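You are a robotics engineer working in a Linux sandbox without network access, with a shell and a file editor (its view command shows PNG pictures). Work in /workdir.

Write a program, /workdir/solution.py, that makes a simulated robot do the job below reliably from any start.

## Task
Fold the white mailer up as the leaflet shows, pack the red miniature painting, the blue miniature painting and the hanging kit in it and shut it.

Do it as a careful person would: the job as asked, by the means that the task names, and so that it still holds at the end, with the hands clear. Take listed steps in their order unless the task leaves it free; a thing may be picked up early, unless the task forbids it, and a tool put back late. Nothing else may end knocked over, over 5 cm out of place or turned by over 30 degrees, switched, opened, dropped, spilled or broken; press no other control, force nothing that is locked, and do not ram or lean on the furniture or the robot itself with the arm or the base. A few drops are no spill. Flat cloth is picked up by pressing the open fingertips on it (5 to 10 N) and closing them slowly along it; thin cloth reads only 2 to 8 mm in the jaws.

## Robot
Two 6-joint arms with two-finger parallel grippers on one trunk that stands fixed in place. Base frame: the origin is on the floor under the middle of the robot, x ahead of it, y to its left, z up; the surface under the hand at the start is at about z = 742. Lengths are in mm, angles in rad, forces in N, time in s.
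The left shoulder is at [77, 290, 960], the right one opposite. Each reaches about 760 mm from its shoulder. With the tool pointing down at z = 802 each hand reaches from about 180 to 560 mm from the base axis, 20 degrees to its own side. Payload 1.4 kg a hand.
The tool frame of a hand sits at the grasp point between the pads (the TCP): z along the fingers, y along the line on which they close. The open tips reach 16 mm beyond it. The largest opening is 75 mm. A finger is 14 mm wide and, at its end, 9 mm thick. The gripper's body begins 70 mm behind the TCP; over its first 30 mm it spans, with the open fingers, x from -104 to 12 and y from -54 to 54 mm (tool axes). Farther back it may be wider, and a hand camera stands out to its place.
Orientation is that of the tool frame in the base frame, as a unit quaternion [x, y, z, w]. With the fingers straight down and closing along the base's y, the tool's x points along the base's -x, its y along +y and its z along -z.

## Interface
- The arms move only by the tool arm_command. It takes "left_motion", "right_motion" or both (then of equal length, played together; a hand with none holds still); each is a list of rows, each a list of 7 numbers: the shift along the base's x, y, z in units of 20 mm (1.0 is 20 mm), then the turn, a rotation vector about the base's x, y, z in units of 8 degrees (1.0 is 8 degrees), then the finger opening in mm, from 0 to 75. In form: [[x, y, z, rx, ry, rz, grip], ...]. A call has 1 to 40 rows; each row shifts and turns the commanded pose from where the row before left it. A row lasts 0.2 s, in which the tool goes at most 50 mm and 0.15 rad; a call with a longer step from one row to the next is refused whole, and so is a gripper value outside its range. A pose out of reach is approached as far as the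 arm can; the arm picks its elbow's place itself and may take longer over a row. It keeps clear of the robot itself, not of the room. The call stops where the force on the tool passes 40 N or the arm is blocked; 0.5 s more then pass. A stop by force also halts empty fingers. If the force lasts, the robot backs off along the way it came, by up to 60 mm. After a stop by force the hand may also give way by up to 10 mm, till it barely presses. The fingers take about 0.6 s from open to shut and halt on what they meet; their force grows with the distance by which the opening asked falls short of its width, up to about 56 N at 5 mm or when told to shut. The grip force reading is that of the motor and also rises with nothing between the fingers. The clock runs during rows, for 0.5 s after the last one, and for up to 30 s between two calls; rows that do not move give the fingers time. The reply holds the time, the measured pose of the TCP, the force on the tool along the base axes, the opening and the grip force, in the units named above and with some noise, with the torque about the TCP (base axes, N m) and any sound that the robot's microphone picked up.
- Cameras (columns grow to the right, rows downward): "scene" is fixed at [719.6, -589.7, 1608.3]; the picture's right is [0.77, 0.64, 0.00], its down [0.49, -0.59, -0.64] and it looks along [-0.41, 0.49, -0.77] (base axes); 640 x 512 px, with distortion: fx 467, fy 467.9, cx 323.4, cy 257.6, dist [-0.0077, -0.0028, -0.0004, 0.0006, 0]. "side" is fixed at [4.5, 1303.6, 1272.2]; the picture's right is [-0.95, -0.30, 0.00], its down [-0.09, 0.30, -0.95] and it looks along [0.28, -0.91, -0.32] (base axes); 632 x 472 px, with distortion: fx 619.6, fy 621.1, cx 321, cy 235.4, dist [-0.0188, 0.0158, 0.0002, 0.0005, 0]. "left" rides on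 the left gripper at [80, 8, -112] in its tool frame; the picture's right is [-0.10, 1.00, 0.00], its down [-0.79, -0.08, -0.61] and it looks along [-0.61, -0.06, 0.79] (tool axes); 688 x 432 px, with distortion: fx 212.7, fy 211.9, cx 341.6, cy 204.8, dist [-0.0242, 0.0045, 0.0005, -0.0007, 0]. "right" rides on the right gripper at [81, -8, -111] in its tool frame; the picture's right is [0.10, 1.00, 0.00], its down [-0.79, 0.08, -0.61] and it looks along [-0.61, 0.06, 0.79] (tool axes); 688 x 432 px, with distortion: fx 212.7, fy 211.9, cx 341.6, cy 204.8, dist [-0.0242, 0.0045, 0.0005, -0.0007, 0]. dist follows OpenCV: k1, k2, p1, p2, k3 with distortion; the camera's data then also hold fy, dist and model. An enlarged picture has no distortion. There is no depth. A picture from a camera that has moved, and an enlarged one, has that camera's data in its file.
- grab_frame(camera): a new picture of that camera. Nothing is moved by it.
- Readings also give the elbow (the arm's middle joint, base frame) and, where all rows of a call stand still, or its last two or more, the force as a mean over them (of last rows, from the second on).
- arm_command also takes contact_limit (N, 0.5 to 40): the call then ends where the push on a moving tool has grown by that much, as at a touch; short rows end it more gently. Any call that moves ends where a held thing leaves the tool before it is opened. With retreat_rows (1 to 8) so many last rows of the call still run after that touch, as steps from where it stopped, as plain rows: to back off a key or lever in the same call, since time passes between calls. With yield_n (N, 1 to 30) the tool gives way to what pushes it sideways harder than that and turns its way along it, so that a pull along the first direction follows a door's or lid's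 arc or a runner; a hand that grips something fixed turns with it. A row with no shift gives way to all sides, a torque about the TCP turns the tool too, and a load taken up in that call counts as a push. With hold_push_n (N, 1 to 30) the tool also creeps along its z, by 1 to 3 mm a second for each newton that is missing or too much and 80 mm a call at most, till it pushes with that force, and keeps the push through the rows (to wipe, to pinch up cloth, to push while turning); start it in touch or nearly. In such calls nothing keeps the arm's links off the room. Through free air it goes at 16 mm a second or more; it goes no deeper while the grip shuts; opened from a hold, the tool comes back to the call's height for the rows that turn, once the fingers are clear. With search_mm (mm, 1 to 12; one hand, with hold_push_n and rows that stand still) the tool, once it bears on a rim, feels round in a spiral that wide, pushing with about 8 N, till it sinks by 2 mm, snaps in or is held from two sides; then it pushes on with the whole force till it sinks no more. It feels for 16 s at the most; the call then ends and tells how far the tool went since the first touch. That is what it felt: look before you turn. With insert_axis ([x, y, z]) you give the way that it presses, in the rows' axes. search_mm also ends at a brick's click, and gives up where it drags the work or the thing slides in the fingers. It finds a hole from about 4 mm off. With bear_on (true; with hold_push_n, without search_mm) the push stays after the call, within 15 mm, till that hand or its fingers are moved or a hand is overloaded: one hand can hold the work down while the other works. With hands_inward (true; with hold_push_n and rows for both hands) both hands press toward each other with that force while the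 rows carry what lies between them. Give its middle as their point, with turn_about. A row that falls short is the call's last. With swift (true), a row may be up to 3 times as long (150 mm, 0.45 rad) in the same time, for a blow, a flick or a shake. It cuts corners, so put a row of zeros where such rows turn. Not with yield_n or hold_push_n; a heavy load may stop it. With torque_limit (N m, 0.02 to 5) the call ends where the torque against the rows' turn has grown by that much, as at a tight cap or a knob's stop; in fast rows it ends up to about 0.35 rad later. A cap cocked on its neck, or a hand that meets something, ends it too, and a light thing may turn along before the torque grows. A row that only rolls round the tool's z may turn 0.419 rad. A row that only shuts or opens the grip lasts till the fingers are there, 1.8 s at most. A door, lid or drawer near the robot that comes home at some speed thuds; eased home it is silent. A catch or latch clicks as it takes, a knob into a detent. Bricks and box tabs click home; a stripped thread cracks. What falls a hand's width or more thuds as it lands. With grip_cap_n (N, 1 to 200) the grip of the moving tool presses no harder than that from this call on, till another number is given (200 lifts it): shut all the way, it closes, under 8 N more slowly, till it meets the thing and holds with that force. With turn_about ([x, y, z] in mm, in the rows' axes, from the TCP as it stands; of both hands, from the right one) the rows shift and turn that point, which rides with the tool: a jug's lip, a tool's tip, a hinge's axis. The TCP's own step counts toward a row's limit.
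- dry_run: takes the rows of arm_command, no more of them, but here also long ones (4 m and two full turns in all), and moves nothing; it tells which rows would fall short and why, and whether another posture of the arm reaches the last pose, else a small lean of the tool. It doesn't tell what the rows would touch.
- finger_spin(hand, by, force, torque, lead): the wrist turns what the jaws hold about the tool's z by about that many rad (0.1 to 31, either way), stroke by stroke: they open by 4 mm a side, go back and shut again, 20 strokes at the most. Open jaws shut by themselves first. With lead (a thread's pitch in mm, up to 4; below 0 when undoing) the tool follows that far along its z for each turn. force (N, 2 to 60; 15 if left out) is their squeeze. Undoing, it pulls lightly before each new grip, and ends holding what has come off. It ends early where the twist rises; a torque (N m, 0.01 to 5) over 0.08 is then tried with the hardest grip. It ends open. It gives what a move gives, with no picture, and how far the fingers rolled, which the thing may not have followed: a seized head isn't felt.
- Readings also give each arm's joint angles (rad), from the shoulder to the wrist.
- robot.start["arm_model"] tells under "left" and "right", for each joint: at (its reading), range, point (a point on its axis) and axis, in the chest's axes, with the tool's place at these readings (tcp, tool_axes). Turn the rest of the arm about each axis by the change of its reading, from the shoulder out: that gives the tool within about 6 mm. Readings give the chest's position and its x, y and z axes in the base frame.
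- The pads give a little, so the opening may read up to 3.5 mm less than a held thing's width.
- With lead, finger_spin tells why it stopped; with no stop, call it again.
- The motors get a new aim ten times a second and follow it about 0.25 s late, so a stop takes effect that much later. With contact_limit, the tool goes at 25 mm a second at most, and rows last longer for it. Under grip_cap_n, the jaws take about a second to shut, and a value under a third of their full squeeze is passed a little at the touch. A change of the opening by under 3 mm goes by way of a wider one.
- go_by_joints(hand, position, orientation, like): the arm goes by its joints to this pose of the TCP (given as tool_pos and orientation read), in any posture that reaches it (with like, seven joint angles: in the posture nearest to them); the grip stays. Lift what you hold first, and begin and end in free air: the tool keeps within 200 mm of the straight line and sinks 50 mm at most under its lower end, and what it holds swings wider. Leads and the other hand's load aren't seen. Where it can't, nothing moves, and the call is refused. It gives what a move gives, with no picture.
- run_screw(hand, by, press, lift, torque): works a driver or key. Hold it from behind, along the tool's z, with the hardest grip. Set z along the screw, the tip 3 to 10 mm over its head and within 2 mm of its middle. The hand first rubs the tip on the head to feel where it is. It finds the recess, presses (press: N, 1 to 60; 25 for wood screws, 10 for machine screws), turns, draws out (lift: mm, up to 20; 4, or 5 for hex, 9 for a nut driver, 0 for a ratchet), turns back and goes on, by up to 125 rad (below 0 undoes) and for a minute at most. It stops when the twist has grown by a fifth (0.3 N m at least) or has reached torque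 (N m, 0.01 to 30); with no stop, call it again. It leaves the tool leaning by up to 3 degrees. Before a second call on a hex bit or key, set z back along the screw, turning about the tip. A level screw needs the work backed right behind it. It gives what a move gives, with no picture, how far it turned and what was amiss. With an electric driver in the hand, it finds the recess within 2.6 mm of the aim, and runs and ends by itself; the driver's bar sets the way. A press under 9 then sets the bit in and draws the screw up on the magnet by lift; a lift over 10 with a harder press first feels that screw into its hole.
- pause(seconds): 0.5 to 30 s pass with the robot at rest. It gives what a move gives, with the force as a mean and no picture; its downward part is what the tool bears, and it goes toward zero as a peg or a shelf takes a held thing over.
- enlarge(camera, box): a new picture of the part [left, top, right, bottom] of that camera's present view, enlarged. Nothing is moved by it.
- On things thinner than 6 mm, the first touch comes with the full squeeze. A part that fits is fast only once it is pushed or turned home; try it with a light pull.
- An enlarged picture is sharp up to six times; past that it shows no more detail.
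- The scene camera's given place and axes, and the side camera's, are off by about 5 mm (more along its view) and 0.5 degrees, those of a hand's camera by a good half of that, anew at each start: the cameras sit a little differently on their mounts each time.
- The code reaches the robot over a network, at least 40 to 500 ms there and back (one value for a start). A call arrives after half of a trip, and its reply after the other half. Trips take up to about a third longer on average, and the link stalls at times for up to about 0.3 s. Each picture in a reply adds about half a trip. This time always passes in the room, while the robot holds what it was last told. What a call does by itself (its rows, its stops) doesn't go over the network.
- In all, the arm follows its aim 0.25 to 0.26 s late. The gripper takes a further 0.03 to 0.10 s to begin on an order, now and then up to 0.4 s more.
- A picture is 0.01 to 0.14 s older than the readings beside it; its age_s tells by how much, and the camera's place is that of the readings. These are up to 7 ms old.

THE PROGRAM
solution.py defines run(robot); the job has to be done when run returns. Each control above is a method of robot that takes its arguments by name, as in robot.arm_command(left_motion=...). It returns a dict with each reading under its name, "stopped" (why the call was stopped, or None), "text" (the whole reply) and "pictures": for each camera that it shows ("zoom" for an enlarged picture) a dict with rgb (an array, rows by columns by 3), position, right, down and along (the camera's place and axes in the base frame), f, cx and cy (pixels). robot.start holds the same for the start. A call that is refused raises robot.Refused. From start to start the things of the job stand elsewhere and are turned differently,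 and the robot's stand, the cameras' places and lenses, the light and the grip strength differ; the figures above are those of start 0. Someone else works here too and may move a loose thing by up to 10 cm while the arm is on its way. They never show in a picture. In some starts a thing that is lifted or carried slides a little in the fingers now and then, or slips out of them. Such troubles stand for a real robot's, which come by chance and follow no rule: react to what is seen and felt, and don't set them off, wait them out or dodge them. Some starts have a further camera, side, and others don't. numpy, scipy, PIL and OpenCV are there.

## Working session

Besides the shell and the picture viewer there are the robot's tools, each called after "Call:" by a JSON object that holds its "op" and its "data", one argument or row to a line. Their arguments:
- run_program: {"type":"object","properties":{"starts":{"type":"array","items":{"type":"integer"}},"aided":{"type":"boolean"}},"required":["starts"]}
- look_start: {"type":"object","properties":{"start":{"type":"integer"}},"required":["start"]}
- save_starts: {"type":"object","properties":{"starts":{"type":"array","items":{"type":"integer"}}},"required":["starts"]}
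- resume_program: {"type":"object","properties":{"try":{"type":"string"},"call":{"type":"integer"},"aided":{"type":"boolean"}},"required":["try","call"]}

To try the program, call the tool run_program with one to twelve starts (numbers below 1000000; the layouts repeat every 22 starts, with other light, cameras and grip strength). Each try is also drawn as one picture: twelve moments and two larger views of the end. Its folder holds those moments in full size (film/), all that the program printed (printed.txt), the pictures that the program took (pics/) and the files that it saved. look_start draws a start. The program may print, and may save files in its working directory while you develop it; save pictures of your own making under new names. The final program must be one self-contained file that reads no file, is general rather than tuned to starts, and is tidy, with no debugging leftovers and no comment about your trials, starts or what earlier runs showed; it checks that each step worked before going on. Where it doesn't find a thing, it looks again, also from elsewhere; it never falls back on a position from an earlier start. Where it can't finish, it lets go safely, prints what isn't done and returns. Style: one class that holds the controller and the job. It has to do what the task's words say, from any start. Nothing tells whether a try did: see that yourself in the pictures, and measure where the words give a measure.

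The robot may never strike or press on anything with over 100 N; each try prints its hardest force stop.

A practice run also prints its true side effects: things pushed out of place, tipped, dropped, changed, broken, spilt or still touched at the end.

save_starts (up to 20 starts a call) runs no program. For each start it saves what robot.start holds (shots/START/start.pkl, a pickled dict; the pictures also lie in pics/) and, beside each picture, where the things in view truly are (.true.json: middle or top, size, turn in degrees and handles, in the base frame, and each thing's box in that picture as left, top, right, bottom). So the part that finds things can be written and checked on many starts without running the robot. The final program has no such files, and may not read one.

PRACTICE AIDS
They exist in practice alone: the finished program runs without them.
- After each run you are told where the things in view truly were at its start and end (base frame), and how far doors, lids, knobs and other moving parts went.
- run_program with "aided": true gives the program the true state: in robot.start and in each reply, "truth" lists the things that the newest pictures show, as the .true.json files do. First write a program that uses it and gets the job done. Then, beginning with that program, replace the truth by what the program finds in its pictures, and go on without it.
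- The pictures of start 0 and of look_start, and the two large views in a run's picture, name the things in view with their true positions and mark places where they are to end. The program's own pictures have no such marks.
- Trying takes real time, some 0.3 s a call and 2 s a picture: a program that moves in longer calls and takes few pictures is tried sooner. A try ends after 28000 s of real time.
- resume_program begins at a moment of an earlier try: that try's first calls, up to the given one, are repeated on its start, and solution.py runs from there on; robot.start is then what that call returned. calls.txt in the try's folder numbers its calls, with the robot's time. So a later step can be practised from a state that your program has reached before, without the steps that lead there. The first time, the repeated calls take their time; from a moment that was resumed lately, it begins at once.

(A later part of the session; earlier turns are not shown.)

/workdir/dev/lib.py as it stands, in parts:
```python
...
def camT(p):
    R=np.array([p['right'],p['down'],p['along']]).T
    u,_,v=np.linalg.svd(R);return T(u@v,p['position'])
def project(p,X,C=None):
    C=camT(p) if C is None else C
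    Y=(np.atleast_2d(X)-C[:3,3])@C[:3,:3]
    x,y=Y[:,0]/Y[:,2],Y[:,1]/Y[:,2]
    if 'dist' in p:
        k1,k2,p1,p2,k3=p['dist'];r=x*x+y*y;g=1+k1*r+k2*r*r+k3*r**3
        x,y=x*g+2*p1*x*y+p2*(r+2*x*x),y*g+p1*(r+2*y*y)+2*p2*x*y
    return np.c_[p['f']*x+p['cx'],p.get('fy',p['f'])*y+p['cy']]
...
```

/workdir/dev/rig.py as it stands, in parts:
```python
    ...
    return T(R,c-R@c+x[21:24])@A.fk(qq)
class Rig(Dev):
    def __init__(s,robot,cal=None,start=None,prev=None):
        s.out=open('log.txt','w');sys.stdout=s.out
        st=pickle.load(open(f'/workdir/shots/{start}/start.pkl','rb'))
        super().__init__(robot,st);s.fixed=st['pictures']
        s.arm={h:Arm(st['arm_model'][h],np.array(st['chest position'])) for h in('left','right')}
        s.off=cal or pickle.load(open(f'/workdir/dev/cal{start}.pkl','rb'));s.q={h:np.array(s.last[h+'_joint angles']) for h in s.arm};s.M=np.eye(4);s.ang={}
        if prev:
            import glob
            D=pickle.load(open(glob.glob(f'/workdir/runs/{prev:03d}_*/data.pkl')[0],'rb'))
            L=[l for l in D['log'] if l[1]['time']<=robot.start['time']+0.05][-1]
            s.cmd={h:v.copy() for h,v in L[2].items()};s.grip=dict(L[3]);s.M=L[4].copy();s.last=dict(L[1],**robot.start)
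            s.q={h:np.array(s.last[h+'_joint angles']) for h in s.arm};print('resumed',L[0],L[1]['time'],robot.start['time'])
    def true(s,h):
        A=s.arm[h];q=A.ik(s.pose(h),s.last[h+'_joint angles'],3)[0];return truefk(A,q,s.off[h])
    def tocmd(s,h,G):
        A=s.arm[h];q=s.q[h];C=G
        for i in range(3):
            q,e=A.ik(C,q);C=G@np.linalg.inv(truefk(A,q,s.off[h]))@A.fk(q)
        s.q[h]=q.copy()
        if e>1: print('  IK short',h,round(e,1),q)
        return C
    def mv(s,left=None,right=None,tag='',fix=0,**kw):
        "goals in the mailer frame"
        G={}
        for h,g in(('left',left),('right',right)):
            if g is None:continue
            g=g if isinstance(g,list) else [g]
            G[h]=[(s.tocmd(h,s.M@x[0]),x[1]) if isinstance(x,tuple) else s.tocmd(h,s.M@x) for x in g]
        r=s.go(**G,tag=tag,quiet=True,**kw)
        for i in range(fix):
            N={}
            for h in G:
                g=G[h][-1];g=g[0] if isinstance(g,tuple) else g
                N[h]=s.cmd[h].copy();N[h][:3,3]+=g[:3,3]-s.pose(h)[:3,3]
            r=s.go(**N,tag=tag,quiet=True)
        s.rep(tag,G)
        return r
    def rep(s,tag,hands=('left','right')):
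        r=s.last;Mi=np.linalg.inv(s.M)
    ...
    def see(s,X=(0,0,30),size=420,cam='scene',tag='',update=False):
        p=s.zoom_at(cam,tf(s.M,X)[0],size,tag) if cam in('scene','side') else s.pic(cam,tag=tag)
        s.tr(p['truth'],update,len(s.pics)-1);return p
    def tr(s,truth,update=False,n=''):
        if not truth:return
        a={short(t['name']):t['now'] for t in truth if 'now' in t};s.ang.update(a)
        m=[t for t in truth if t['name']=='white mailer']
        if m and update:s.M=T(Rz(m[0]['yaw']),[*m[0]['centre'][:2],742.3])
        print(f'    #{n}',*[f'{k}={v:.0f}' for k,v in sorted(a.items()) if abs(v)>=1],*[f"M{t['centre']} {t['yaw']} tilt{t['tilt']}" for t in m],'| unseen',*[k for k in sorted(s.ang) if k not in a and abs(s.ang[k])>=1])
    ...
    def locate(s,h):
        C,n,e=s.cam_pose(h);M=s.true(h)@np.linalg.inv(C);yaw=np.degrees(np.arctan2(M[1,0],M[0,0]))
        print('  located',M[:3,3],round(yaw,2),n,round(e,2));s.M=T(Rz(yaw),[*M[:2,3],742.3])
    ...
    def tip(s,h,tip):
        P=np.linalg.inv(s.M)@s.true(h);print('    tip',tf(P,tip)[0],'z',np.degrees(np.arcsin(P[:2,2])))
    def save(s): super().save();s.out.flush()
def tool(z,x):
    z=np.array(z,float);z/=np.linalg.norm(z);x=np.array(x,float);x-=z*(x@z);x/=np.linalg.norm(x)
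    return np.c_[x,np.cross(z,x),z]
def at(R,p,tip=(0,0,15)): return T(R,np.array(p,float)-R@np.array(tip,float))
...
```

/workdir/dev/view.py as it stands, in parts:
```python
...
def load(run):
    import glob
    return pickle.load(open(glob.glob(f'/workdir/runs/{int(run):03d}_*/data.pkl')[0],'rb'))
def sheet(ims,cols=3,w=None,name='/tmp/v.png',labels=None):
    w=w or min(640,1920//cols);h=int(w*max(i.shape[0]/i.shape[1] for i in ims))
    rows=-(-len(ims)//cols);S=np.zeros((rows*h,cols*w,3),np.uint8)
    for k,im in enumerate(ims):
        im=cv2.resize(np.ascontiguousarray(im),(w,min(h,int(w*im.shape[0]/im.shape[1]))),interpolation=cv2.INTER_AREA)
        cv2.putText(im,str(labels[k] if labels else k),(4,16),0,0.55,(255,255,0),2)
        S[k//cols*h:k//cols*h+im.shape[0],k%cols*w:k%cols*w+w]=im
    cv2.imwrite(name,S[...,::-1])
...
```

```bash
cd /workdir; ./v 4: 3 500
```

```text
/workdir/runs/014_start33
    # M[418.0, 12.0, 743.0] -104.0 tilt0 | unseen
[3.4] above r:[-0.2  0.5 40.3] e[0.4 0.4 1.5] F[ 1.8 -1.1  0. ] w75.3  
[5.0] press r:[-0.2  0.2 18.2] e[-0.1  0.2 15.2] F[-0.2 -0.7  5.3] w75.3  
  IK short right 1.5 [0.6 1.5 0.  0.2 1.5 1.6 0.6]
[6.8] drag r:[ 9.1 24.9 -2.2] e[ 5.2 -8.9 -4.9] F[-4.9  4.4 -2.3] w75.3  
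    #0 M[431.0, 11.0, 743.0] -103.0 tilt0 | unseen
[8.1] more l:[-499.2 -239.3  213.5] e[-0.1 -0.2  0.1] F[ 0.7 -0.8 -0.2] w75.1 r:[-2.1 34.2  5.6] e[0. 0. 0.] F[-3.8  3.6  1. ] w75.2  ["right hand out of reach, approached as far as the arm can: row 1 (row 1: the arm can't take that pose from this posture; short by 6.0 mm and 0.0 rad)"]
    #1 M[431.0, 11.0, 743.0] -103.0 tilt0 | unseen
[9.3] more l:[-499.2 -239.3  213.5] e[-0.1 -0.2  0.1] F[-0.1 -0.2  0.4] w75.1 r:[-17.6  50.9  33.5] e[-20.6  17.1  26.4] F[ 1.  -2.   6.6] w74.7  
    #2 M[425.0, 6.0, 743.0] -103.0 tilt0 | unseen
  IK short right 9.3 [0.6 1.5 0.  0.1 1.5 1.6 0.6]
[11.3] up r:[ 8.9 -9.7 28.4] e[0. 0. 0.] F[-2.7  4.5 -1.4] w74.8  ["right hand out of reach, approached as far as the arm can: row 4 (row 4: the arm can't take that pose from this posture; short by 8.0 mm and 0.0 rad)"]
  IK short right 328.5 [0.6 2.1 0.  0.  1.5 1.6 0.5]
[13.3] look r:[ 52.5 -55.5 146.1] e[-6.6  7.8  5.6] F[-3.3  4.5  0.1] w74.8  
  located [439.7  20.3 745.3] -89.25 49 0.95
    #4 M[424.0, 5.0, 743.0] -103.0 tilt0 | unseen
  IK short left 48.2 [0.5 1.5 0.  0.2 1.4 1.5 0.5]
  IK short right 241.3 [ 0.9  2.1  0.   0.   1.5  1.7 -0.7]
[20.8] above l:[-68.7  68.4  50.4] e[0. 0. 0.] F[ 0.5  2.5 -2.1] w75.1 r:[  30.3 -104.9   44.5] e[0. 0. 0.] F[-2.3  1.8 -0.1] w74.8  ["left hand out of reach, approached as far as the arm can: row 1 (row 1: the arm can't take that pose from this posture; short by 17.0 mm and 0.0 rad)"]
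  IK short left 45.3 [0.5 1.6 0.  0.2 1.3 1.5 0.5]
  IK short right 220.0 [ 0.9  2.1  0.   0.   1.5  1.7 -0.7]
[22.1] hold l:[-62.8  72.7  54.1] e[0. 0. 0.] F[-1.8 -2.   1.1] w75.1 r:[  29.9 -105.    31.5] e[0. 0. 0.] F[ 1.6 -1.9  1.6] w74.8  ["left hand out of reach, approached as far as the arm can: row 2 (row 2: the arm can't take that pose from this posture; short by 9.0 mm and 0.0 rad)"]
    tip [  29.9 -140.9   12.3] z [-0.9  5. ]
    #5 M[424.0, 5.0, 743.0] -103.0 tilt0 | unseen
  IK short right 225.8 [ 0.8  2.1  0.   0.   1.5  1.7 -0.8]
[24.5] in r:[  30.4 -104.7   29.9] e[0. 0. 0.] F[ 1.2 -0.9 -0.5] w74.8  ['right hand out of reach, approached as far as the arm can: row 6 (row 6: the arm would meet the other arm; short by 3.0 mm and 0.0 rad)']
    tip [  30.5 -140.6   10.6] z [-0.5  5. ]
    #6 M[424.0, 5.0, 743.0] -103.0 tilt0 | unseen
  IK short right 229.6 [ 0.8  2.1  0.   0.   1.5  1.7 -0.8]
  IK short right 234.8 [ 0.9  2.1  0.   0.   1.5  1.7 -0.8]
  IK short right 240.0 [ 0.9  2.1  0.   0.   1.5  1.7 -0.7]
  IK short right 245.2 [ 0.9  2.1  0.   0.   1.5  1.7 -0.7]
  IK short right 250.2 [ 0.9  2.1  0.   0.   1.5  1.7 -0.7]
  IK short right 255.1 [ 0.9  2.1  0.   0.   1.5  1.8 -0.7]
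  IK short right 259.8 [ 0.9  2.1  0.   0.   1.5  1.8 -0.7]
  IK short right 264.4 [ 0.9  2.1  0.   0.   1.5  1.8 -0.7]
  IK short right 268.7 [ 0.9  2.1  0.   0.   1.5  1.8 -0.7]
  IK short right 272.8 [ 0.9  2.1  0.   0.   1.5  1.9 -0.7]
  IK short right 276.7 [ 0.9  2.1  0.   0.   1.5  1.9 -0.7]
[26.5] arc r:[  30.4 -104.6   29.9] e[0. 0. 0.] F[ 1.9 -1.4 -0.1] w74.8  ['right hand out of reach, approached as far as the arm can: row 1 (row 1: the arm would meet the other arm; short by 5.0 mm and 0.0 rad)']
    tip [  30.5 -140.5   10.6] z [-0.5  5. ]
    #7 M[424.0, 5.0, 743.0] -103.0 tilt0 | unseen
  IK short right 272.6 [ 1.   2.1  0.   0.   1.5  1.9 -0.6]
[28.6] off r:[  30.2 -107.2   64.3] e[0. 0. 0.] F[-0.7  1.2 -0.7] w74.8  ['right hand out of reach, approached as far as the arm can: row 5 (row 5: the arm would meet the other arm; short by 10.0 mm and 0.052 rad)']
    tip [  30.6 -138.5   38.3] z [ 0.4 16.7]
    #8 M[424.0, 5.0, 743.0] -103.0 tilt0 | unseen
    tip [  30.6 -138.5   38.3] z [ 0.4 16.7]
    #9 M[424.0, 5.0, 743.0] -103.0 tilt0 | unseen
```

View /tmp/v.png

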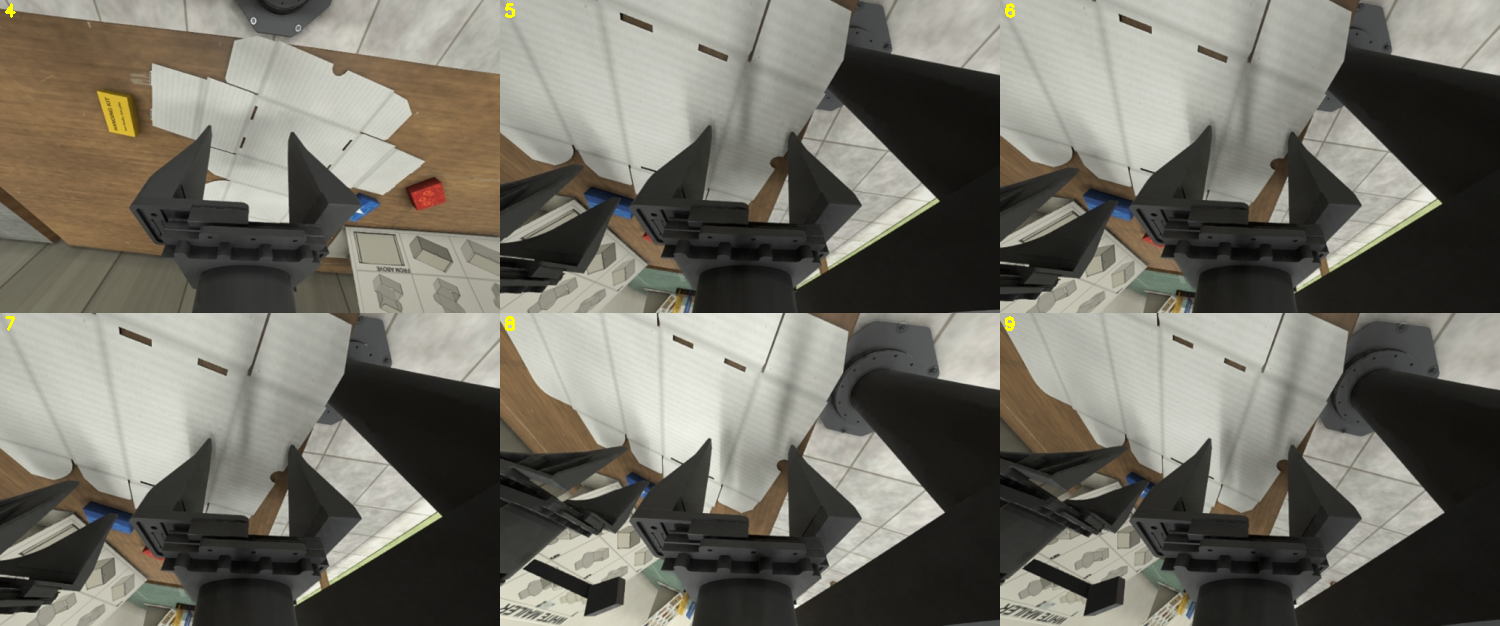

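```bash
cd /workdir; cat > dev/t8.py <<'E'
from rig import *
st=pickle.load(open('/workdir/shots/33/start.pkl','rb'))
np.set_printoptions(precision=3)
print({k:np.array(v) for k,v in st['arm_model']['right'].items()})
A=Arm(st['arm_model']['right'],np.array(st['chest position']))
q0=np.array(st['right_joint angles'])
for name,R in(('x->robot',tool([0,0,-1],[-1,0,0])),('x->right',tool([0,0,-1],[0,-1,0])),('x->left',tool([0,0,-1],[0,1,0])),('x->away',tool([0,0,-1],[1,0,0])),('x->robot lean15',tool([.2,.18,-1],[-1,0,0]))):
    print(name)
    for x in range(660,199,-40):
        row=''
        for y in range(280,-561,-40):
            q,e=A.ik(at(R,[x,y,742]),q0,60);q2,e2=A.ik(at(R,[x,y,842]),q0,60)
            row+=' #' if e<1 and e2<1 else ' +' if e<1 else ' |' if y==0 else ' .'
        print(x,row)
E
cd dev; python3 t8.py
```

```text
{'at': array([0.624, 0.427, 0.   , 1.408, 1.329, 1.575, 0.624]), 'range': array([[-2.583,  3.019],
       [-1.536,  2.059],
       [ 0.   ,  0.   ],
       [ 0.035,  3.054],
       [-1.536,  1.536],
       [ 0.035,  3.107],
       [-2.059,  2.059]]), 'point': array([[  60. , -300. ,  -40.9],
       [  76.2, -288.3,    0. ],
       [  76.2, -288.3,    0. ],
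       [ 164.9, -224.3,  240.3],
       [ 369.5,  -76.9,  234.1],
       [ 400.2,  -54.8,  159.2],
       [ 367.6,  -78.5,  124.8]]), 'axis': array([[ 0.   ,  0.   ,  1.   ],
       [-0.585,  0.811,  0.   ],
       [ 0.   ,  0.   ,  0.   ],
       [-0.585,  0.811,  0.   ],
       [-0.585,  0.811,  0.   ],
       [-0.811, -0.585,  0.023],
       [-0.016, -0.017, -1.   ]]), 'slides': array([False, False, False, False, False, False, False]), 'tcp': array([321.5, -80.7,  -5.4]), 'tool_axes': array([[-1.   , -0.001,  0.016],
       [-0.001,  1.   , -0.017],
       [-0.016, -0.017, -1.   ]])}
x->robot
660  . . . . . . . | . . . . . . . . . . . . . .
620  . . . . . . . | . . . . . . . . . . . . . .
580  . . . . . . . | . . . . . . . . . . . . . .
540  . . . . . . . | . . . . + + + + + + . . . .
500  . . . . . . . | . + # # # # # # # # # # + .
460  . . . . . . . + # # # # # # # # # # # # # #
420  . . . . . . + # # # # # # # # # # # # # # #
380  . . . . . + # # # # # # # # # # # # # # # #
340  . . . . + # # # # # # # # # # # # # # # # #
300  . . . . # # # # # # # # # # # # # # # # # #
260  . . . + # # # # # # # # # # # # # # # # # #
220  . . . # # # # # # # # # # # # # # # # # # #
x->right
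660  . . . . . . . | . . . . . . . . . . . . . .
620  . . . . . . . | . . . . . . . . . . . . . .
580  . . . . . . . | . . . . . + + + + + + . . .
540  . . . . . . . | . . + # # # # # # # # # # +
500  . . . . . . . | + # # # # # # # # # # # # #
460  . . . . . . . + # # # # # # # # # # # # # .
420  . . . . . . + # # # # # # # # # # # # # # .
380  . . . . . + # # # # # # # # # # # # # # . .
340  . . . . . # # # # # # # # # # # # # # # . .
300  . . . . + # # # # # # # # # # # # # # . . .
260  . . . . # # # # # # # # # # # # # # # . . .
220  . . . + # # # # # # # # # # # # # # . . . .
x->left
660  . . . . . . . | . . . . . . . . . . . . . .
620  . . . . . . . | . . . . . . . . . . . . . .
580  . . . . . . . | . . . + + + + + + . . . . .
540  . . . . . . . | + # # # # # # # # # # + . .
500  . . . . . . . | # # # # # # # # # # # # # +
460  . . . . . . . | . # # # # # # # # # # # # #
420  . . . . . . . | . # # # # # # # # # # # # #
380  . . . . . . . | . . # # # # # # # # # # # #
340  . . . . . . . | . . # # # # # # # # # # # #
300  . . . . . . . | . . . # # # # # # # # # # #
260  . . . . . . . | . . . # # # # # # # # # # #
220  . . . . . . . | . . . . # # # # # # # # # #
x->away
660  . . . . . . . | . . . . . . . . . . . . . .
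620  . . . . . . . | . . . . . . . . . . . . . .
580  . . . . . . . | . . . . . . . . . . . . . .
540  . . . . . . . | . . . . . . . . . . . . . .
500  . . . . . . . | . . . . . . . . . . . . . .
460  . . . . . . . | . . . . . . . . . . . . . .
420  . . . . . . . | . . . . . . . . . . . . . .
380  . . . . . . . | . . . . . . . . . . . . . .
340  . . . + . . . | . . . . . . . . . . . . . .
300  . . . # # # . | . . . . . . . . . . . . . .
260  . . + # # # # # . . . . . . . . . . . . . .
220  . . # # # # # # # # . . . . . . . . . . . .
x->robot lean15
660  . . . . . . . | . . . . . . . . . . . . . .
620  . . . . . . . | . . . . . . . . . . . . . .
580  . . . . . . . | . . + + # # # # + + . . . .
540  . . . . . . . | + # # # # # # # # # # + . .
500  . . . . . . + # # # # # # # # # # # # # # +
460  . . . . . # # # # # # # # # # # # # # # # #
420  . . . . # # # # # # # # # # # # # # # # # #
380  . . . + # # # # # # # # # # # # # # # # # #
340  . . + # # # # # # # # # # # # # # # # # # #
300  . . # # # # # # # # # # # # # # # # # # # #
260  . + # # # # # # # # # # # # # # # # # # # #
220  . # # # # # # # # # # # # # # # # # # # # #
```

```bash
cd /workdir; cat > dev/t9.py <<'E'
from rig import *
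from view import *
def rect(p,z=742.3,x=(150,800),y=(-550,550),s=1.0,C=None):
    xs=np.arange(x[1],x[0],-1/s);ys=np.arange(y[1],y[0],-1/s);Y,X=np.meshgrid(ys,xs)
    P=np.c_[X.ravel(),Y.ravel(),np.full(X.size,z)];u=project(p,P,C).astype(np.float32)
    C=camT(p) if C is None else C
    u[((P-C[:3,3])@C[:3,2])<30]=-9
    return cv2.remap(p['rgb'],u[:,0].reshape(X.shape),u[:,1].reshape(X.shape),cv2.INTER_LINEAR)
if __name__=='__main__':
    ims=[]
    for s in sys.argv[1:]:
        st=pickle.load(open(f'/workdir/shots/{s}/start.pkl','rb'))
        im=rect(st['pictures']['scene'])
        for x in range(200,800,100): cv2.line(im,(0,800-x),(1100,800-x),(0,255,0),1)
        cv2.line(im,(550,0),(550,650),(0,255,0),1)
        ims.append(im)
    sheet(ims,4,480,labels=sys.argv[1:])
E
cd dev; python3 t9.py $(seq 22 39) 18 19
```

```text
(no output)
```

View /tmp/v.png

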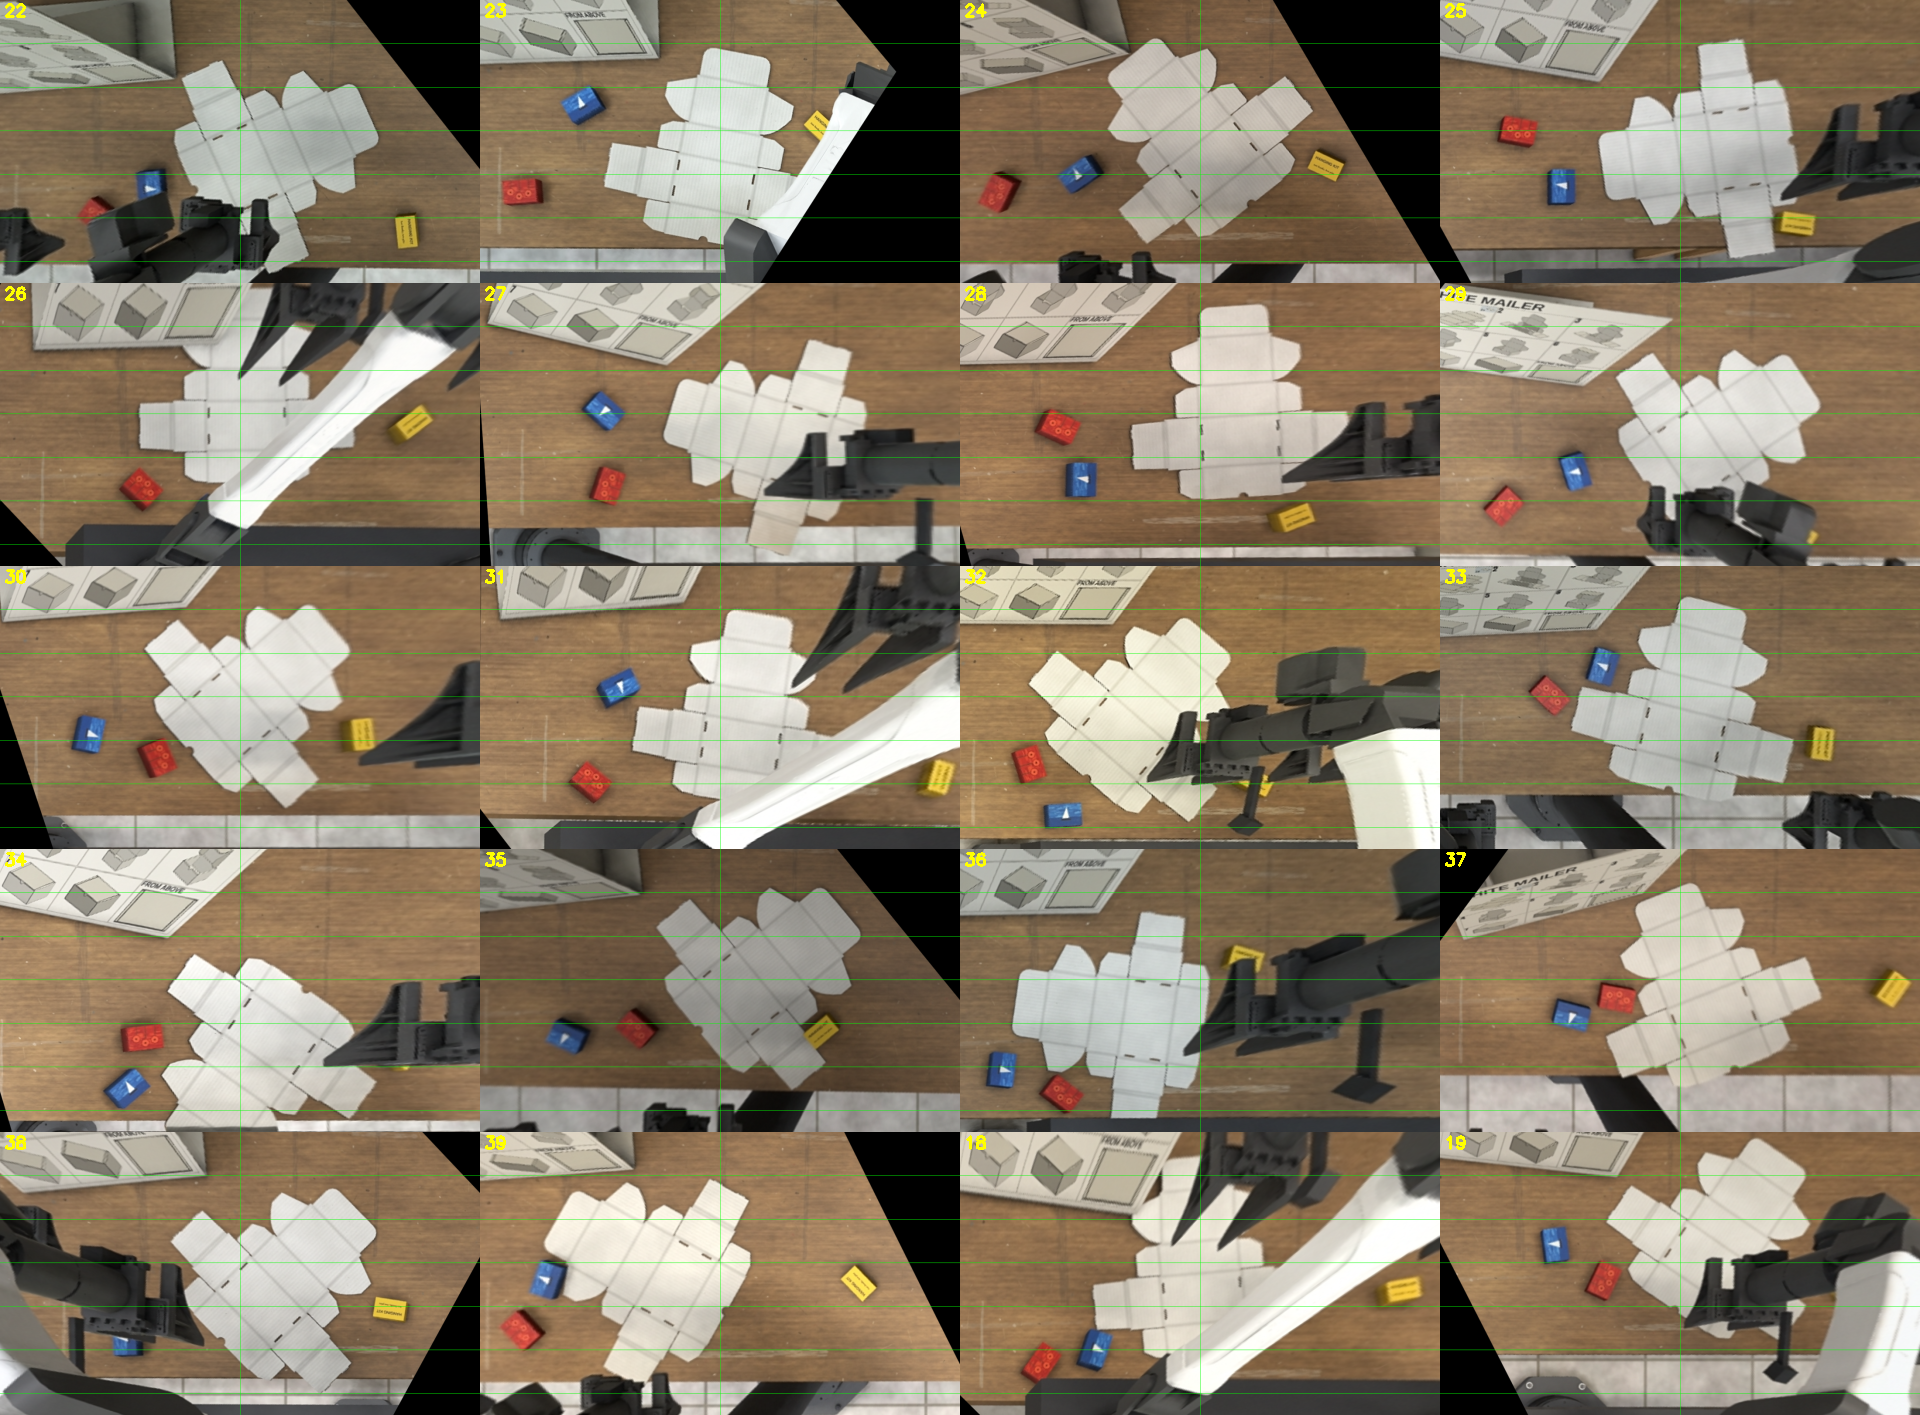

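```bash
cd /workdir; python3 - <<'E'
s=open('dev/rig.py').read()
s=s.replace("if e>1: print('  IK short',h,round(e,1),q)","if e>1: raise Exception(f'IK short {h} {e:.1f} {q} {G}')")
s=s.replace("q=s.q[h];C=G","q=s.q[h].copy();q[3]=max(q[3],.5);C=G")
open('dev/rig.py','w').write(s)
E
cat > solution.py <<'E'
import sys; sys.path.insert(0,'/workdir/dev')
from rig import *
def run(robot):
    d=Rig(robot,None,33); d.tr(robot.start['truth'],True)
    try: job(d)
    finally: d.save()
def job(d):
    RD=tool([0,.3,-1],[0,-1,0])
    d.mv(left=(at(RD,[-250,-50,150]),75),right=(at(RD,[0,0,25]),75),tag='above',fix=1)
    d.mv(right=at(RD,[0,0,-14]),tag='press',step=10)
    goal=T(Rz(-90),[365,0,742.3]);D=np.linalg.inv(d.M)@goal
    d.mv(right=D@at(RD,[0,0,-14]),tag='drag',step=8,turn=.05,fix=0);d.see(cam='right')
    for i in range(2):
        C=d.cmd['right'].copy()
        C[:2,3]+=((goal@at(RD,[0,0,-14]))[:2,3]-d.true('right')[:2,3])*.8
        d.go(right=C,quiet=True,step=8);d.rep('more',['right']);d.see(cam='right')
    d.M=goal
    d.mv(right=at(RD,[0,0,60]),tag='up',step=10);d.mv(right=at(RD,[60,-60,120]),tag='look');d.see(cam='right',update=True);d.locate('right')
    R0=tool([0,0,-1],[1,0,0]); tip=(0,-8,16)
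    def P(a,r,t): return at(Rx(t)@R0,[60,-56.5-r*np.cos(np.radians(a)),1+r*np.sin(np.radians(a))],tip)
    def rep(): d.tip('right',tip);d.see(cam='right')
    RL=tool([.25,.1,-1],[0,-1,0])
    d.mv(left=(at(RL,[-150,30,25]),0),right=(at(Rx(35)@R0,[60,-150,20],tip),0),tag='above')
    d.mv(left=at(RL,[-150,30,-30]),right=at(Rx(35)@R0,[60,-145,-15],tip),tag='hold',step=8);rep()
    d.mv(right=P(-12,58,35),tag='in',step=5);rep()
    a0=-10
    for a in (30,60,90,110,130,150):
        d.mv(right=[P(x,58,35 if x<100 else 35) for x in np.arange(a0,a+1,10)],tag=f'a{a}',step=10);rep()
        a0=max(-10,a-80)
        d.mv(right=[P(x,58,35) for x in np.arange(a,a0-1,-10)],tag=f'back',step=10);rep()
    d.r.pause(seconds=20);rep();d.see()
E
```

```text
(no output)
```

Call:
{"op": "run_program", "data": {
  "starts": [33],
  "aided": true
}}

```text
start 33: the program ran to its end; ended at 73 s after 45 calls; force stops 0; side effects: none; picture: runs/015_start33/film.png
truly, at the start (base frame, mm): white mailer middle [418.0, 12.0, 743.0], turned -104.0 degrees; red miniature painting middle [507.0, 312.0, 750.0], turned -134.0 degrees; white mailer inside top [422.0, 11.0, 745.0], turned -104.0 degrees; blue miniature painting middle [572.0, 193.0, 750.0], turned -17.0 degrees; hanging kit middle [402.0, -290.0, 750.0], turned 173.0 degrees; white mailer right front ear middle [301.0, -78.0, 743.0], turned to -0.0 degrees (shut 90.0, open 0.0); white mailer right outer wall middle [387.0, -114.0, 743.0], turned to -0.0 degrees (shut 90.0, open 0.0); white mailer right wall top middle [377.0, -153.0, 743.0], turned to 0.0 degrees (shut 90.0, open 0.0); white mailer front wall middle [328.0, 34.0, 743.0], turned to 0.0 degrees (shut 90.0, open 0.0); white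 mailer right inner wall middle [368.0, -191.0, 743.0], turned to 0.0 degrees (shut 90.0, open 0.0); white mailer right back ear middle [479.0, -122.0, 743.0], turned to 0.0 degrees (shut 90.0, open 0.0); white mailer back wall middle [508.0, -11.0, 743.0], turned to -0.0 degrees (shut 90.0, open 0.0); white mailer left front ear middle [356.0, 146.0, 743.0], turned to -0.0 degrees (shut 90.0, open 0.0); white mailer left outer wall middle [449.0, 138.0, 743.0], turned to -0.0 degrees (shut 90.0, open 0.0); white mailer right lid wing middle [570.0, -138.0, 743.0], turned to 0.0 degrees (shut 90.0, open 0.0); white mailer left back ear middle [534.0, 102.0, 743.0], turned to 0.0 degrees (shut 90.0, open 0.0)
truly, at the end (base frame, mm): white mailer middle [383.0, 0.0, 743.0], turned -104.0 degrees; red miniature painting middle [507.0, 312.0, 750.0], turned -134.0 degrees; white mailer inside top [387.0, -1.0, 745.0], turned -104.0 degrees; blue miniature painting middle [572.0, 193.0, 750.0], turned -17.0 degrees; hanging kit middle [402.0, -290.0, 750.0], turned 173.0 degrees; white mailer left wall top middle [423.0, 165.0, 744.0], turned to 0.0 degrees (shut 90.0, open 0.0); white mailer left outer wall middle [414.0, 126.0, 744.0], turned to 0.0 degrees (shut 90.0, open 0.0); white mailer left inner wall middle [432.0, 203.0, 744.0], turned to 0.0 degrees (shut 90.0, open 0.0); white mailer left back ear middle [499.0, 90.0, 744.0], turned to 0.1 degrees (shut 90.0, open 0.0); white mailer right front ear middle [267.0, -91.0, 744.0], turned to 0.0 degrees (shut 90.0, open 0.0); white mailer front wall middle [293.0, 22.0, 744.0], turned to 0.1 degrees (shut 90.0, open 0.0); white mailer right outer wall middle [353.0, -126.0, 744.0], turned to 0.0 degrees (shut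 90.0, open 0.0); white mailer left front ear middle [321.0, 133.0, 744.0], turned to 0.0 degrees (shut 90.0, open 0.0); white mailer right wall top middle [343.0, -165.0, 744.0], turned to 0.0 degrees (shut 90.0, open 0.0); white mailer left lid wing middle [587.0, 63.0, 744.0], turned to 0.1 degrees (shut 90.0, open 0.0); white mailer back wall middle [474.0, -22.0, 744.0], turned to 0.0 degrees (shut 90.0, open 0.0)
truly, parts that move: white mailer right front ear turns from 90 (shut) to 0 (open) degrees: -0 at the start, -0 to -0 on the way, 0 at the end; white mailer right outer wall turns from 90 (shut) to 0 (open) degrees: -0 at the start, -0 to -0 on the way, 0 at the end; white mailer right wall top turns from 90 (shut) to 0 (open) degrees: 0 at the start, 0 to 0 on the way, 0 at the end; white mailer front wall turns from 90 (shut) to 0 (open) degrees: 0 at the start, 0 to 0.1 on the way, 0.1 at the end; white mailer right inner wall turns from 90 (shut) to 0 (open) degrees: 0 at the start, 0 to 0 on the way, 0 at the end; white mailer right back ear turns from 90 (shut) to 0 (open) degrees: 0 at the start, 0 to 0 on the way, 0 at the end; white mailer back wall turns from 90 (shut) to 0 (open) degrees: -0 at the start, -0 to -0 on the way, 0 at the end; white mailer left front ear turns from 90 (shut) to 0 (open) degrees: -0 at the start, -0 to -0 on the way, 0 at the end
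```

```bash
cd /workdir; ./v 3::2 4 450
```

```text
/workdir/runs/015_start33
    # M[418.0, 12.0, 743.0] -104.0 tilt0 | unseen
[4.2] above l:[-249.9  -51.8  164.7] e[ 1.  -0.8 -0.8] F[-0.5 -6.7 -1.3] w75.1 r:[ 0.  -3.7 38.9] e[ 1.2 -0.3  0.6] F[ 6.4 -3.8  1.3] w75.3  
[5.7] press r:[-2.  -3.  19.1] e[-1.8  1.4 18.6] F[ 5.2 -2.8  9. ] w75.3  
[7.8] drag r:[  4.3 -26.5  22. ] e[-21.6  26.2  20.3] F[-3.4  2.6  7.7] w75.2  
    #0 M[409.0, 11.0, 743.0] -104.0 tilt0 | unseen
[9.7] more r:[ 17.3 -47.3  22.1] e[-25.3  26.8  20.2] F[-3.3  3.9  3.8] w75.2  
    #1 M[392.0, 6.0, 743.0] -104.0 tilt0 | unseen
[10.9] more r:[ 21.7 -51.9  22.1] e[-27.4  26.6  20.1] F[-3.7  2.8  4. ] w75.2  
    #2 M[389.0, 4.0, 743.0] -104.0 tilt0 | unseen
[13.8] up r:[-0.2 -5.6 70.6] e[-0.2 -1.3 -3.6] F[-0.8  0.2 -1.4] w75.3  
[15.5] look r:[ 58.1 -62.6 132.5] e[-1.9  1.8 -1.9] F[-4.9  3.7 -0.7] w75.3  
    #3 M[383.0, 0.0, 743.0] -104.0 tilt0 | unseen
  located [383.6  -0.4 743.4] -103.79 284 0.11
[19.0] above l:[-154.6   27.    42. ] e[0. 0. 0.] F[-0.6  0.3 -0.6] w0.0 r:[  64.6 -138.2   58.5] e[0. 0. 0.] F[6.  0.6 1.3] w0.1  ["right hand out of reach, approached as far as the arm can: row 9 (row 9: the arm would meet the robot's body; short by 4.0 mm and 0.035 rad)"]
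[20.2] hold l:[-154.6   29.1   29.5] e[0. 0. 0.] F[-1.1  0.2  0.6] w0.0 r:[  62.5 -139.2   52.8] e[0. 0. 0.] F[0.7 1.6 1.4] w0.1  ["right hand out of reach, approached as far as the arm can: row 2 (row 2: the arm would meet the robot's body; short by 8.0 mm and 0.052 rad)"]
    tip [  65.6 -124.7   42.8] z [ 1.3 30.1]
    #5 M[383.0, 0.0, 743.0] -104.0 tilt0 | unseen
[21.4] in r:[  62.5 -139.2   52.8] e[0. 0. 0.] F[0.5 2.1 2.7] w0.1  ["right hand out of reach, approached as far as the arm can: row 1 (row 1: the arm would meet the robot's body; short by 4.0 mm and 0.017 rad)"]
    tip [  65.6 -124.7   42.8] z [ 1.3 30.1]
    #6 M[383.0, 0.0, 743.0] -104.0 tilt0 | unseen
[22.8] a30 r:[  62.5 -139.2   52.8] e[0. 0. 0.] F[0.3 0.1 1.7] w0.1  ["right hand out of reach, approached as far as the arm can: row 1 (row 1: the arm would meet the robot's body; short by 9.0 mm and 0.052 rad)"]
    tip [  65.6 -124.7   42.8] z [ 1.3 30.1]
    #7 M[383.0, 0.0, 743.0] -104.0 tilt0 | unseen
[24.1] back r:[  62.5 -139.2   52.8] e[0. 0. 0.] F[0.6 1.3 2. ] w0.1  ["right hand out of reach, approached as far as the arm can: row 1 (row 1: the arm would meet the robot's body; short by 7.0 mm and 0.122 rad)"]
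    tip [  65.6 -124.7   42.8] z [ 1.3 30.1]
    #8 M[383.0, 0.0, 743.0] -104.0 tilt0 | unseen
[25.4] a60 r:[  62.5 -139.2   52.8] e[0. 0. 0.] F[0.7 1.3 2.5] w0.1  ["right hand out of reach, approached as far as the arm can: row 1 (row 1: the arm would meet the robot's body; short by 9.0 mm and 0.052 rad)"]
    tip [  65.6 -124.7   42.8] z [ 1.3 30.1]
    #9 M[383.0, 0.0, 743.0] -104.0 tilt0 | unseen
[27.8] back r:[  59.8 -113.6   48.4] e[0. 0. 0.] F[ 0.9 -0.4  3.5] w0.1  ["right hand out of reach, approached as far as the arm can: row 6 (row 6: the arm would meet the robot's body; short by 5.0 mm and 0.0 rad)"]
    tip [ 59.8 -97.9  39.8] z [ 0.3 34.6]
    #10 M[383.0, 0.0, 743.0] -104.0 tilt0 | unseen
[29.2] a90 r:[  59.6 -113.7   48.4] e[0. 0. 0.] F[2.2 0.4 2.5] w0.1  ["right hand out of reach, approached as far as the arm can: row 1 (row 1: the arm would meet the robot's body; short by 7.0 mm and 0.0 rad)"]
    tip [ 59.6 -98.   39.8] z [ 0.3 34.6]
    #11 M[383.0, 0.0, 743.0] -104.0 tilt0 | unseen
[32.3] back r:[  59.6 -111.8   48.5] e[0. 0. 0.] F[1.3 2.2 2.7] w0.1  ["right hand out of reach, approached as far as the arm can: row 10 (row 10: the arm would meet the robot's body; short by 5.0 mm and 0.0 rad)"]
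    tip [ 59.6 -96.   40. ] z [-0.2 35.3]
    #12 M[383.0, 0.0, 743.0] -104.0 tilt0 | unseen
[33.7] a110 r:[  59.6 -111.7   48.6] e[0. 0. 0.] F[0.8 1.  2.2] w0.1  ["right hand out of reach, approached as far as the arm can: row 1 (row 1: the arm would meet the robot's body; short by 8.0 mm and 0.0 rad)"]
    tip [ 59.6 -95.9  40.2] z [-0.2 35.5]
    #13 M[383.0, 0.0, 743.0] -104.0 tilt0 | unseen
[37.5] back r:[  57.9 -115.    50.2] e[0. 0. 0.] F[0.3 0.9 1.8] w0.1  ["right hand out of reach, approached as far as the arm can: row 13 (row 13: the arm would meet the robot's body; short by 3.0 mm and 0.0 rad)"]
    tip [ 57.9 -99.3  41.7] z [-0.2 34.9]
    #14 M[383.0, 0.0, 743.0] -104.0 tilt0 | unseen
[38.9] a130 r:[  57.9 -114.9   50.4] e[0. 0. 0.] F[0.4 0.7 1.6] w0.1  ["right hand out of reach, approached as far as the arm can: row 1 (row 1: the arm would meet the robot's body; short by 7.0 mm and 0.0 rad)"]
    tip [ 57.8 -99.2  41.8] z [-0.4 34.8]
    #15 M[383.0, 0.0, 743.0] -104.0 tilt0 | unseen
[43.4] back r:[  59.3 -109.7   53.4] e[-0.7 -0.2 -0.5] F[0.2 1.7 0.3] w0.1  
    tip [ 59.4 -94.   44.9] z [ 0.2 35. ]
    #16 M[383.0, 0.0, 743.0] -104.0 tilt0 | unseen
[47.4] a150 r:[ 62.8 -25.3  37. ] e[ 2.7 -3.2 -1.3] F[ 1.2 -1.   0. ] w0.1  
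    tip [63.  -9.6 28.5] z [ 0.7 35.3]
    #17 M[383.0, 0.0, 743.0] -104.0 tilt0 | unseen
[50.9] back r:[ 61.2 -92.5  61.1] e[ 1.1 -0.4 -2.8] F[-2.2  1.4  0.4] w0.1  
    tip [ 61.3 -76.8  52.6] z [ 0.5 35. ]
    #18 M[383.0, 0.0, 743.0] -104.0 tilt0 | unseen
    tip [ 61.3 -76.8  52.6] z [ 0.5 35. ]
    #19 M[383.0, 0.0, 743.0] -104.0 tilt0 | unseen
    #20 M[383.0, 0.0, 743.0] -104.0 tilt0 | unseen
```

View /tmp/v.png

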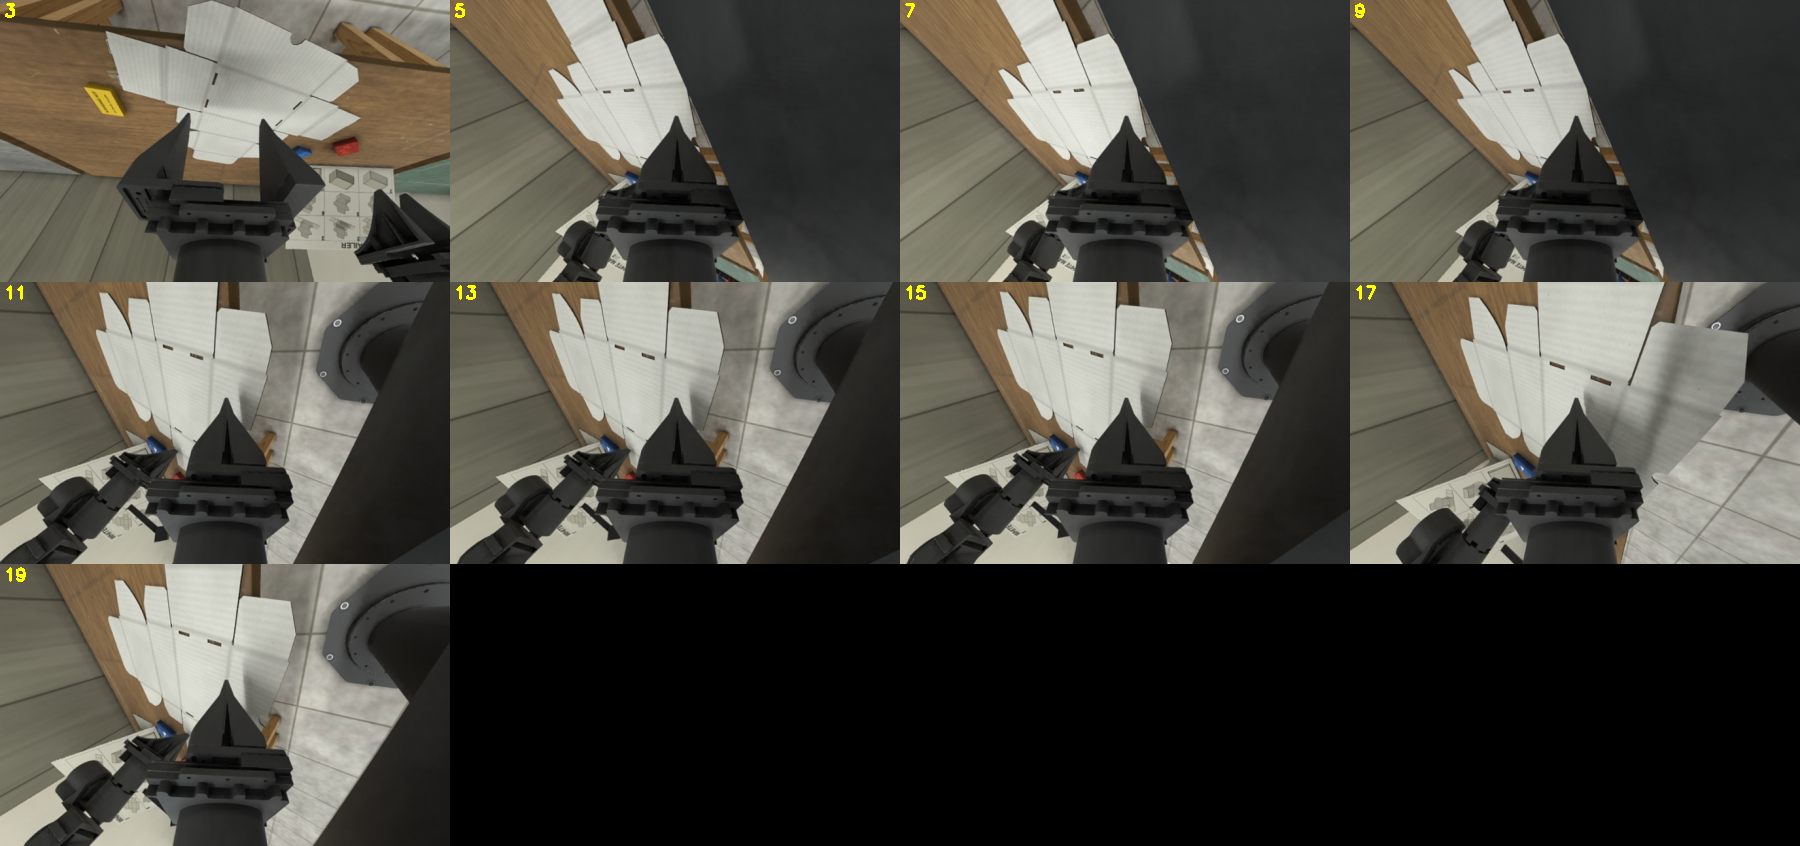

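```bash
cd /workdir; python3 - <<'E'
s=open('dev/rig.py').read()
s=s.replace("        s.rep(tag,G)\n","        s.rep(tag,G)\n        if 'short by' in r['text'] and s.strict: raise Exception('shortfall')\n")
s=s.replace("class Rig(Dev):\n","class Rig(Dev):\n    strict=True\n")
open('dev/rig.py','w').write(s)
E
cat > solution.py <<'E'
import sys; sys.path.insert(0,'/workdir/dev')
from rig import *
def run(robot):
    d=Rig(robot,None,33); d.tr(robot.start['truth'],True)
    try: job(d)
    finally: d.save()
def job(d):
    import time
    for kw in (dict(right_motion=[[-1,0,0,0,0,0,75]]*14),dict(right_motion=[[0,1,0,0,0,0,75]]*14),dict(right_motion=[[0,14,0,0,0,0,75],[0,-14,0,0,0,0,75],[-14,0,0,0,0,0,75]]),dict(right_motion=[[0,5,0,0,0,0,75]],left_motion=[[0,-5,0,0,0,0,75]]),dict(right_motion=[[0,0,-15,0,0,0,75]])):
        t=time.time();r=d.r.dry_run(**kw);print(time.time()-t,{k:v for k,v in r.items() if k!='pictures'})
    d.pic('side');d.pic('scene')
E
```

```text
(no output)
```

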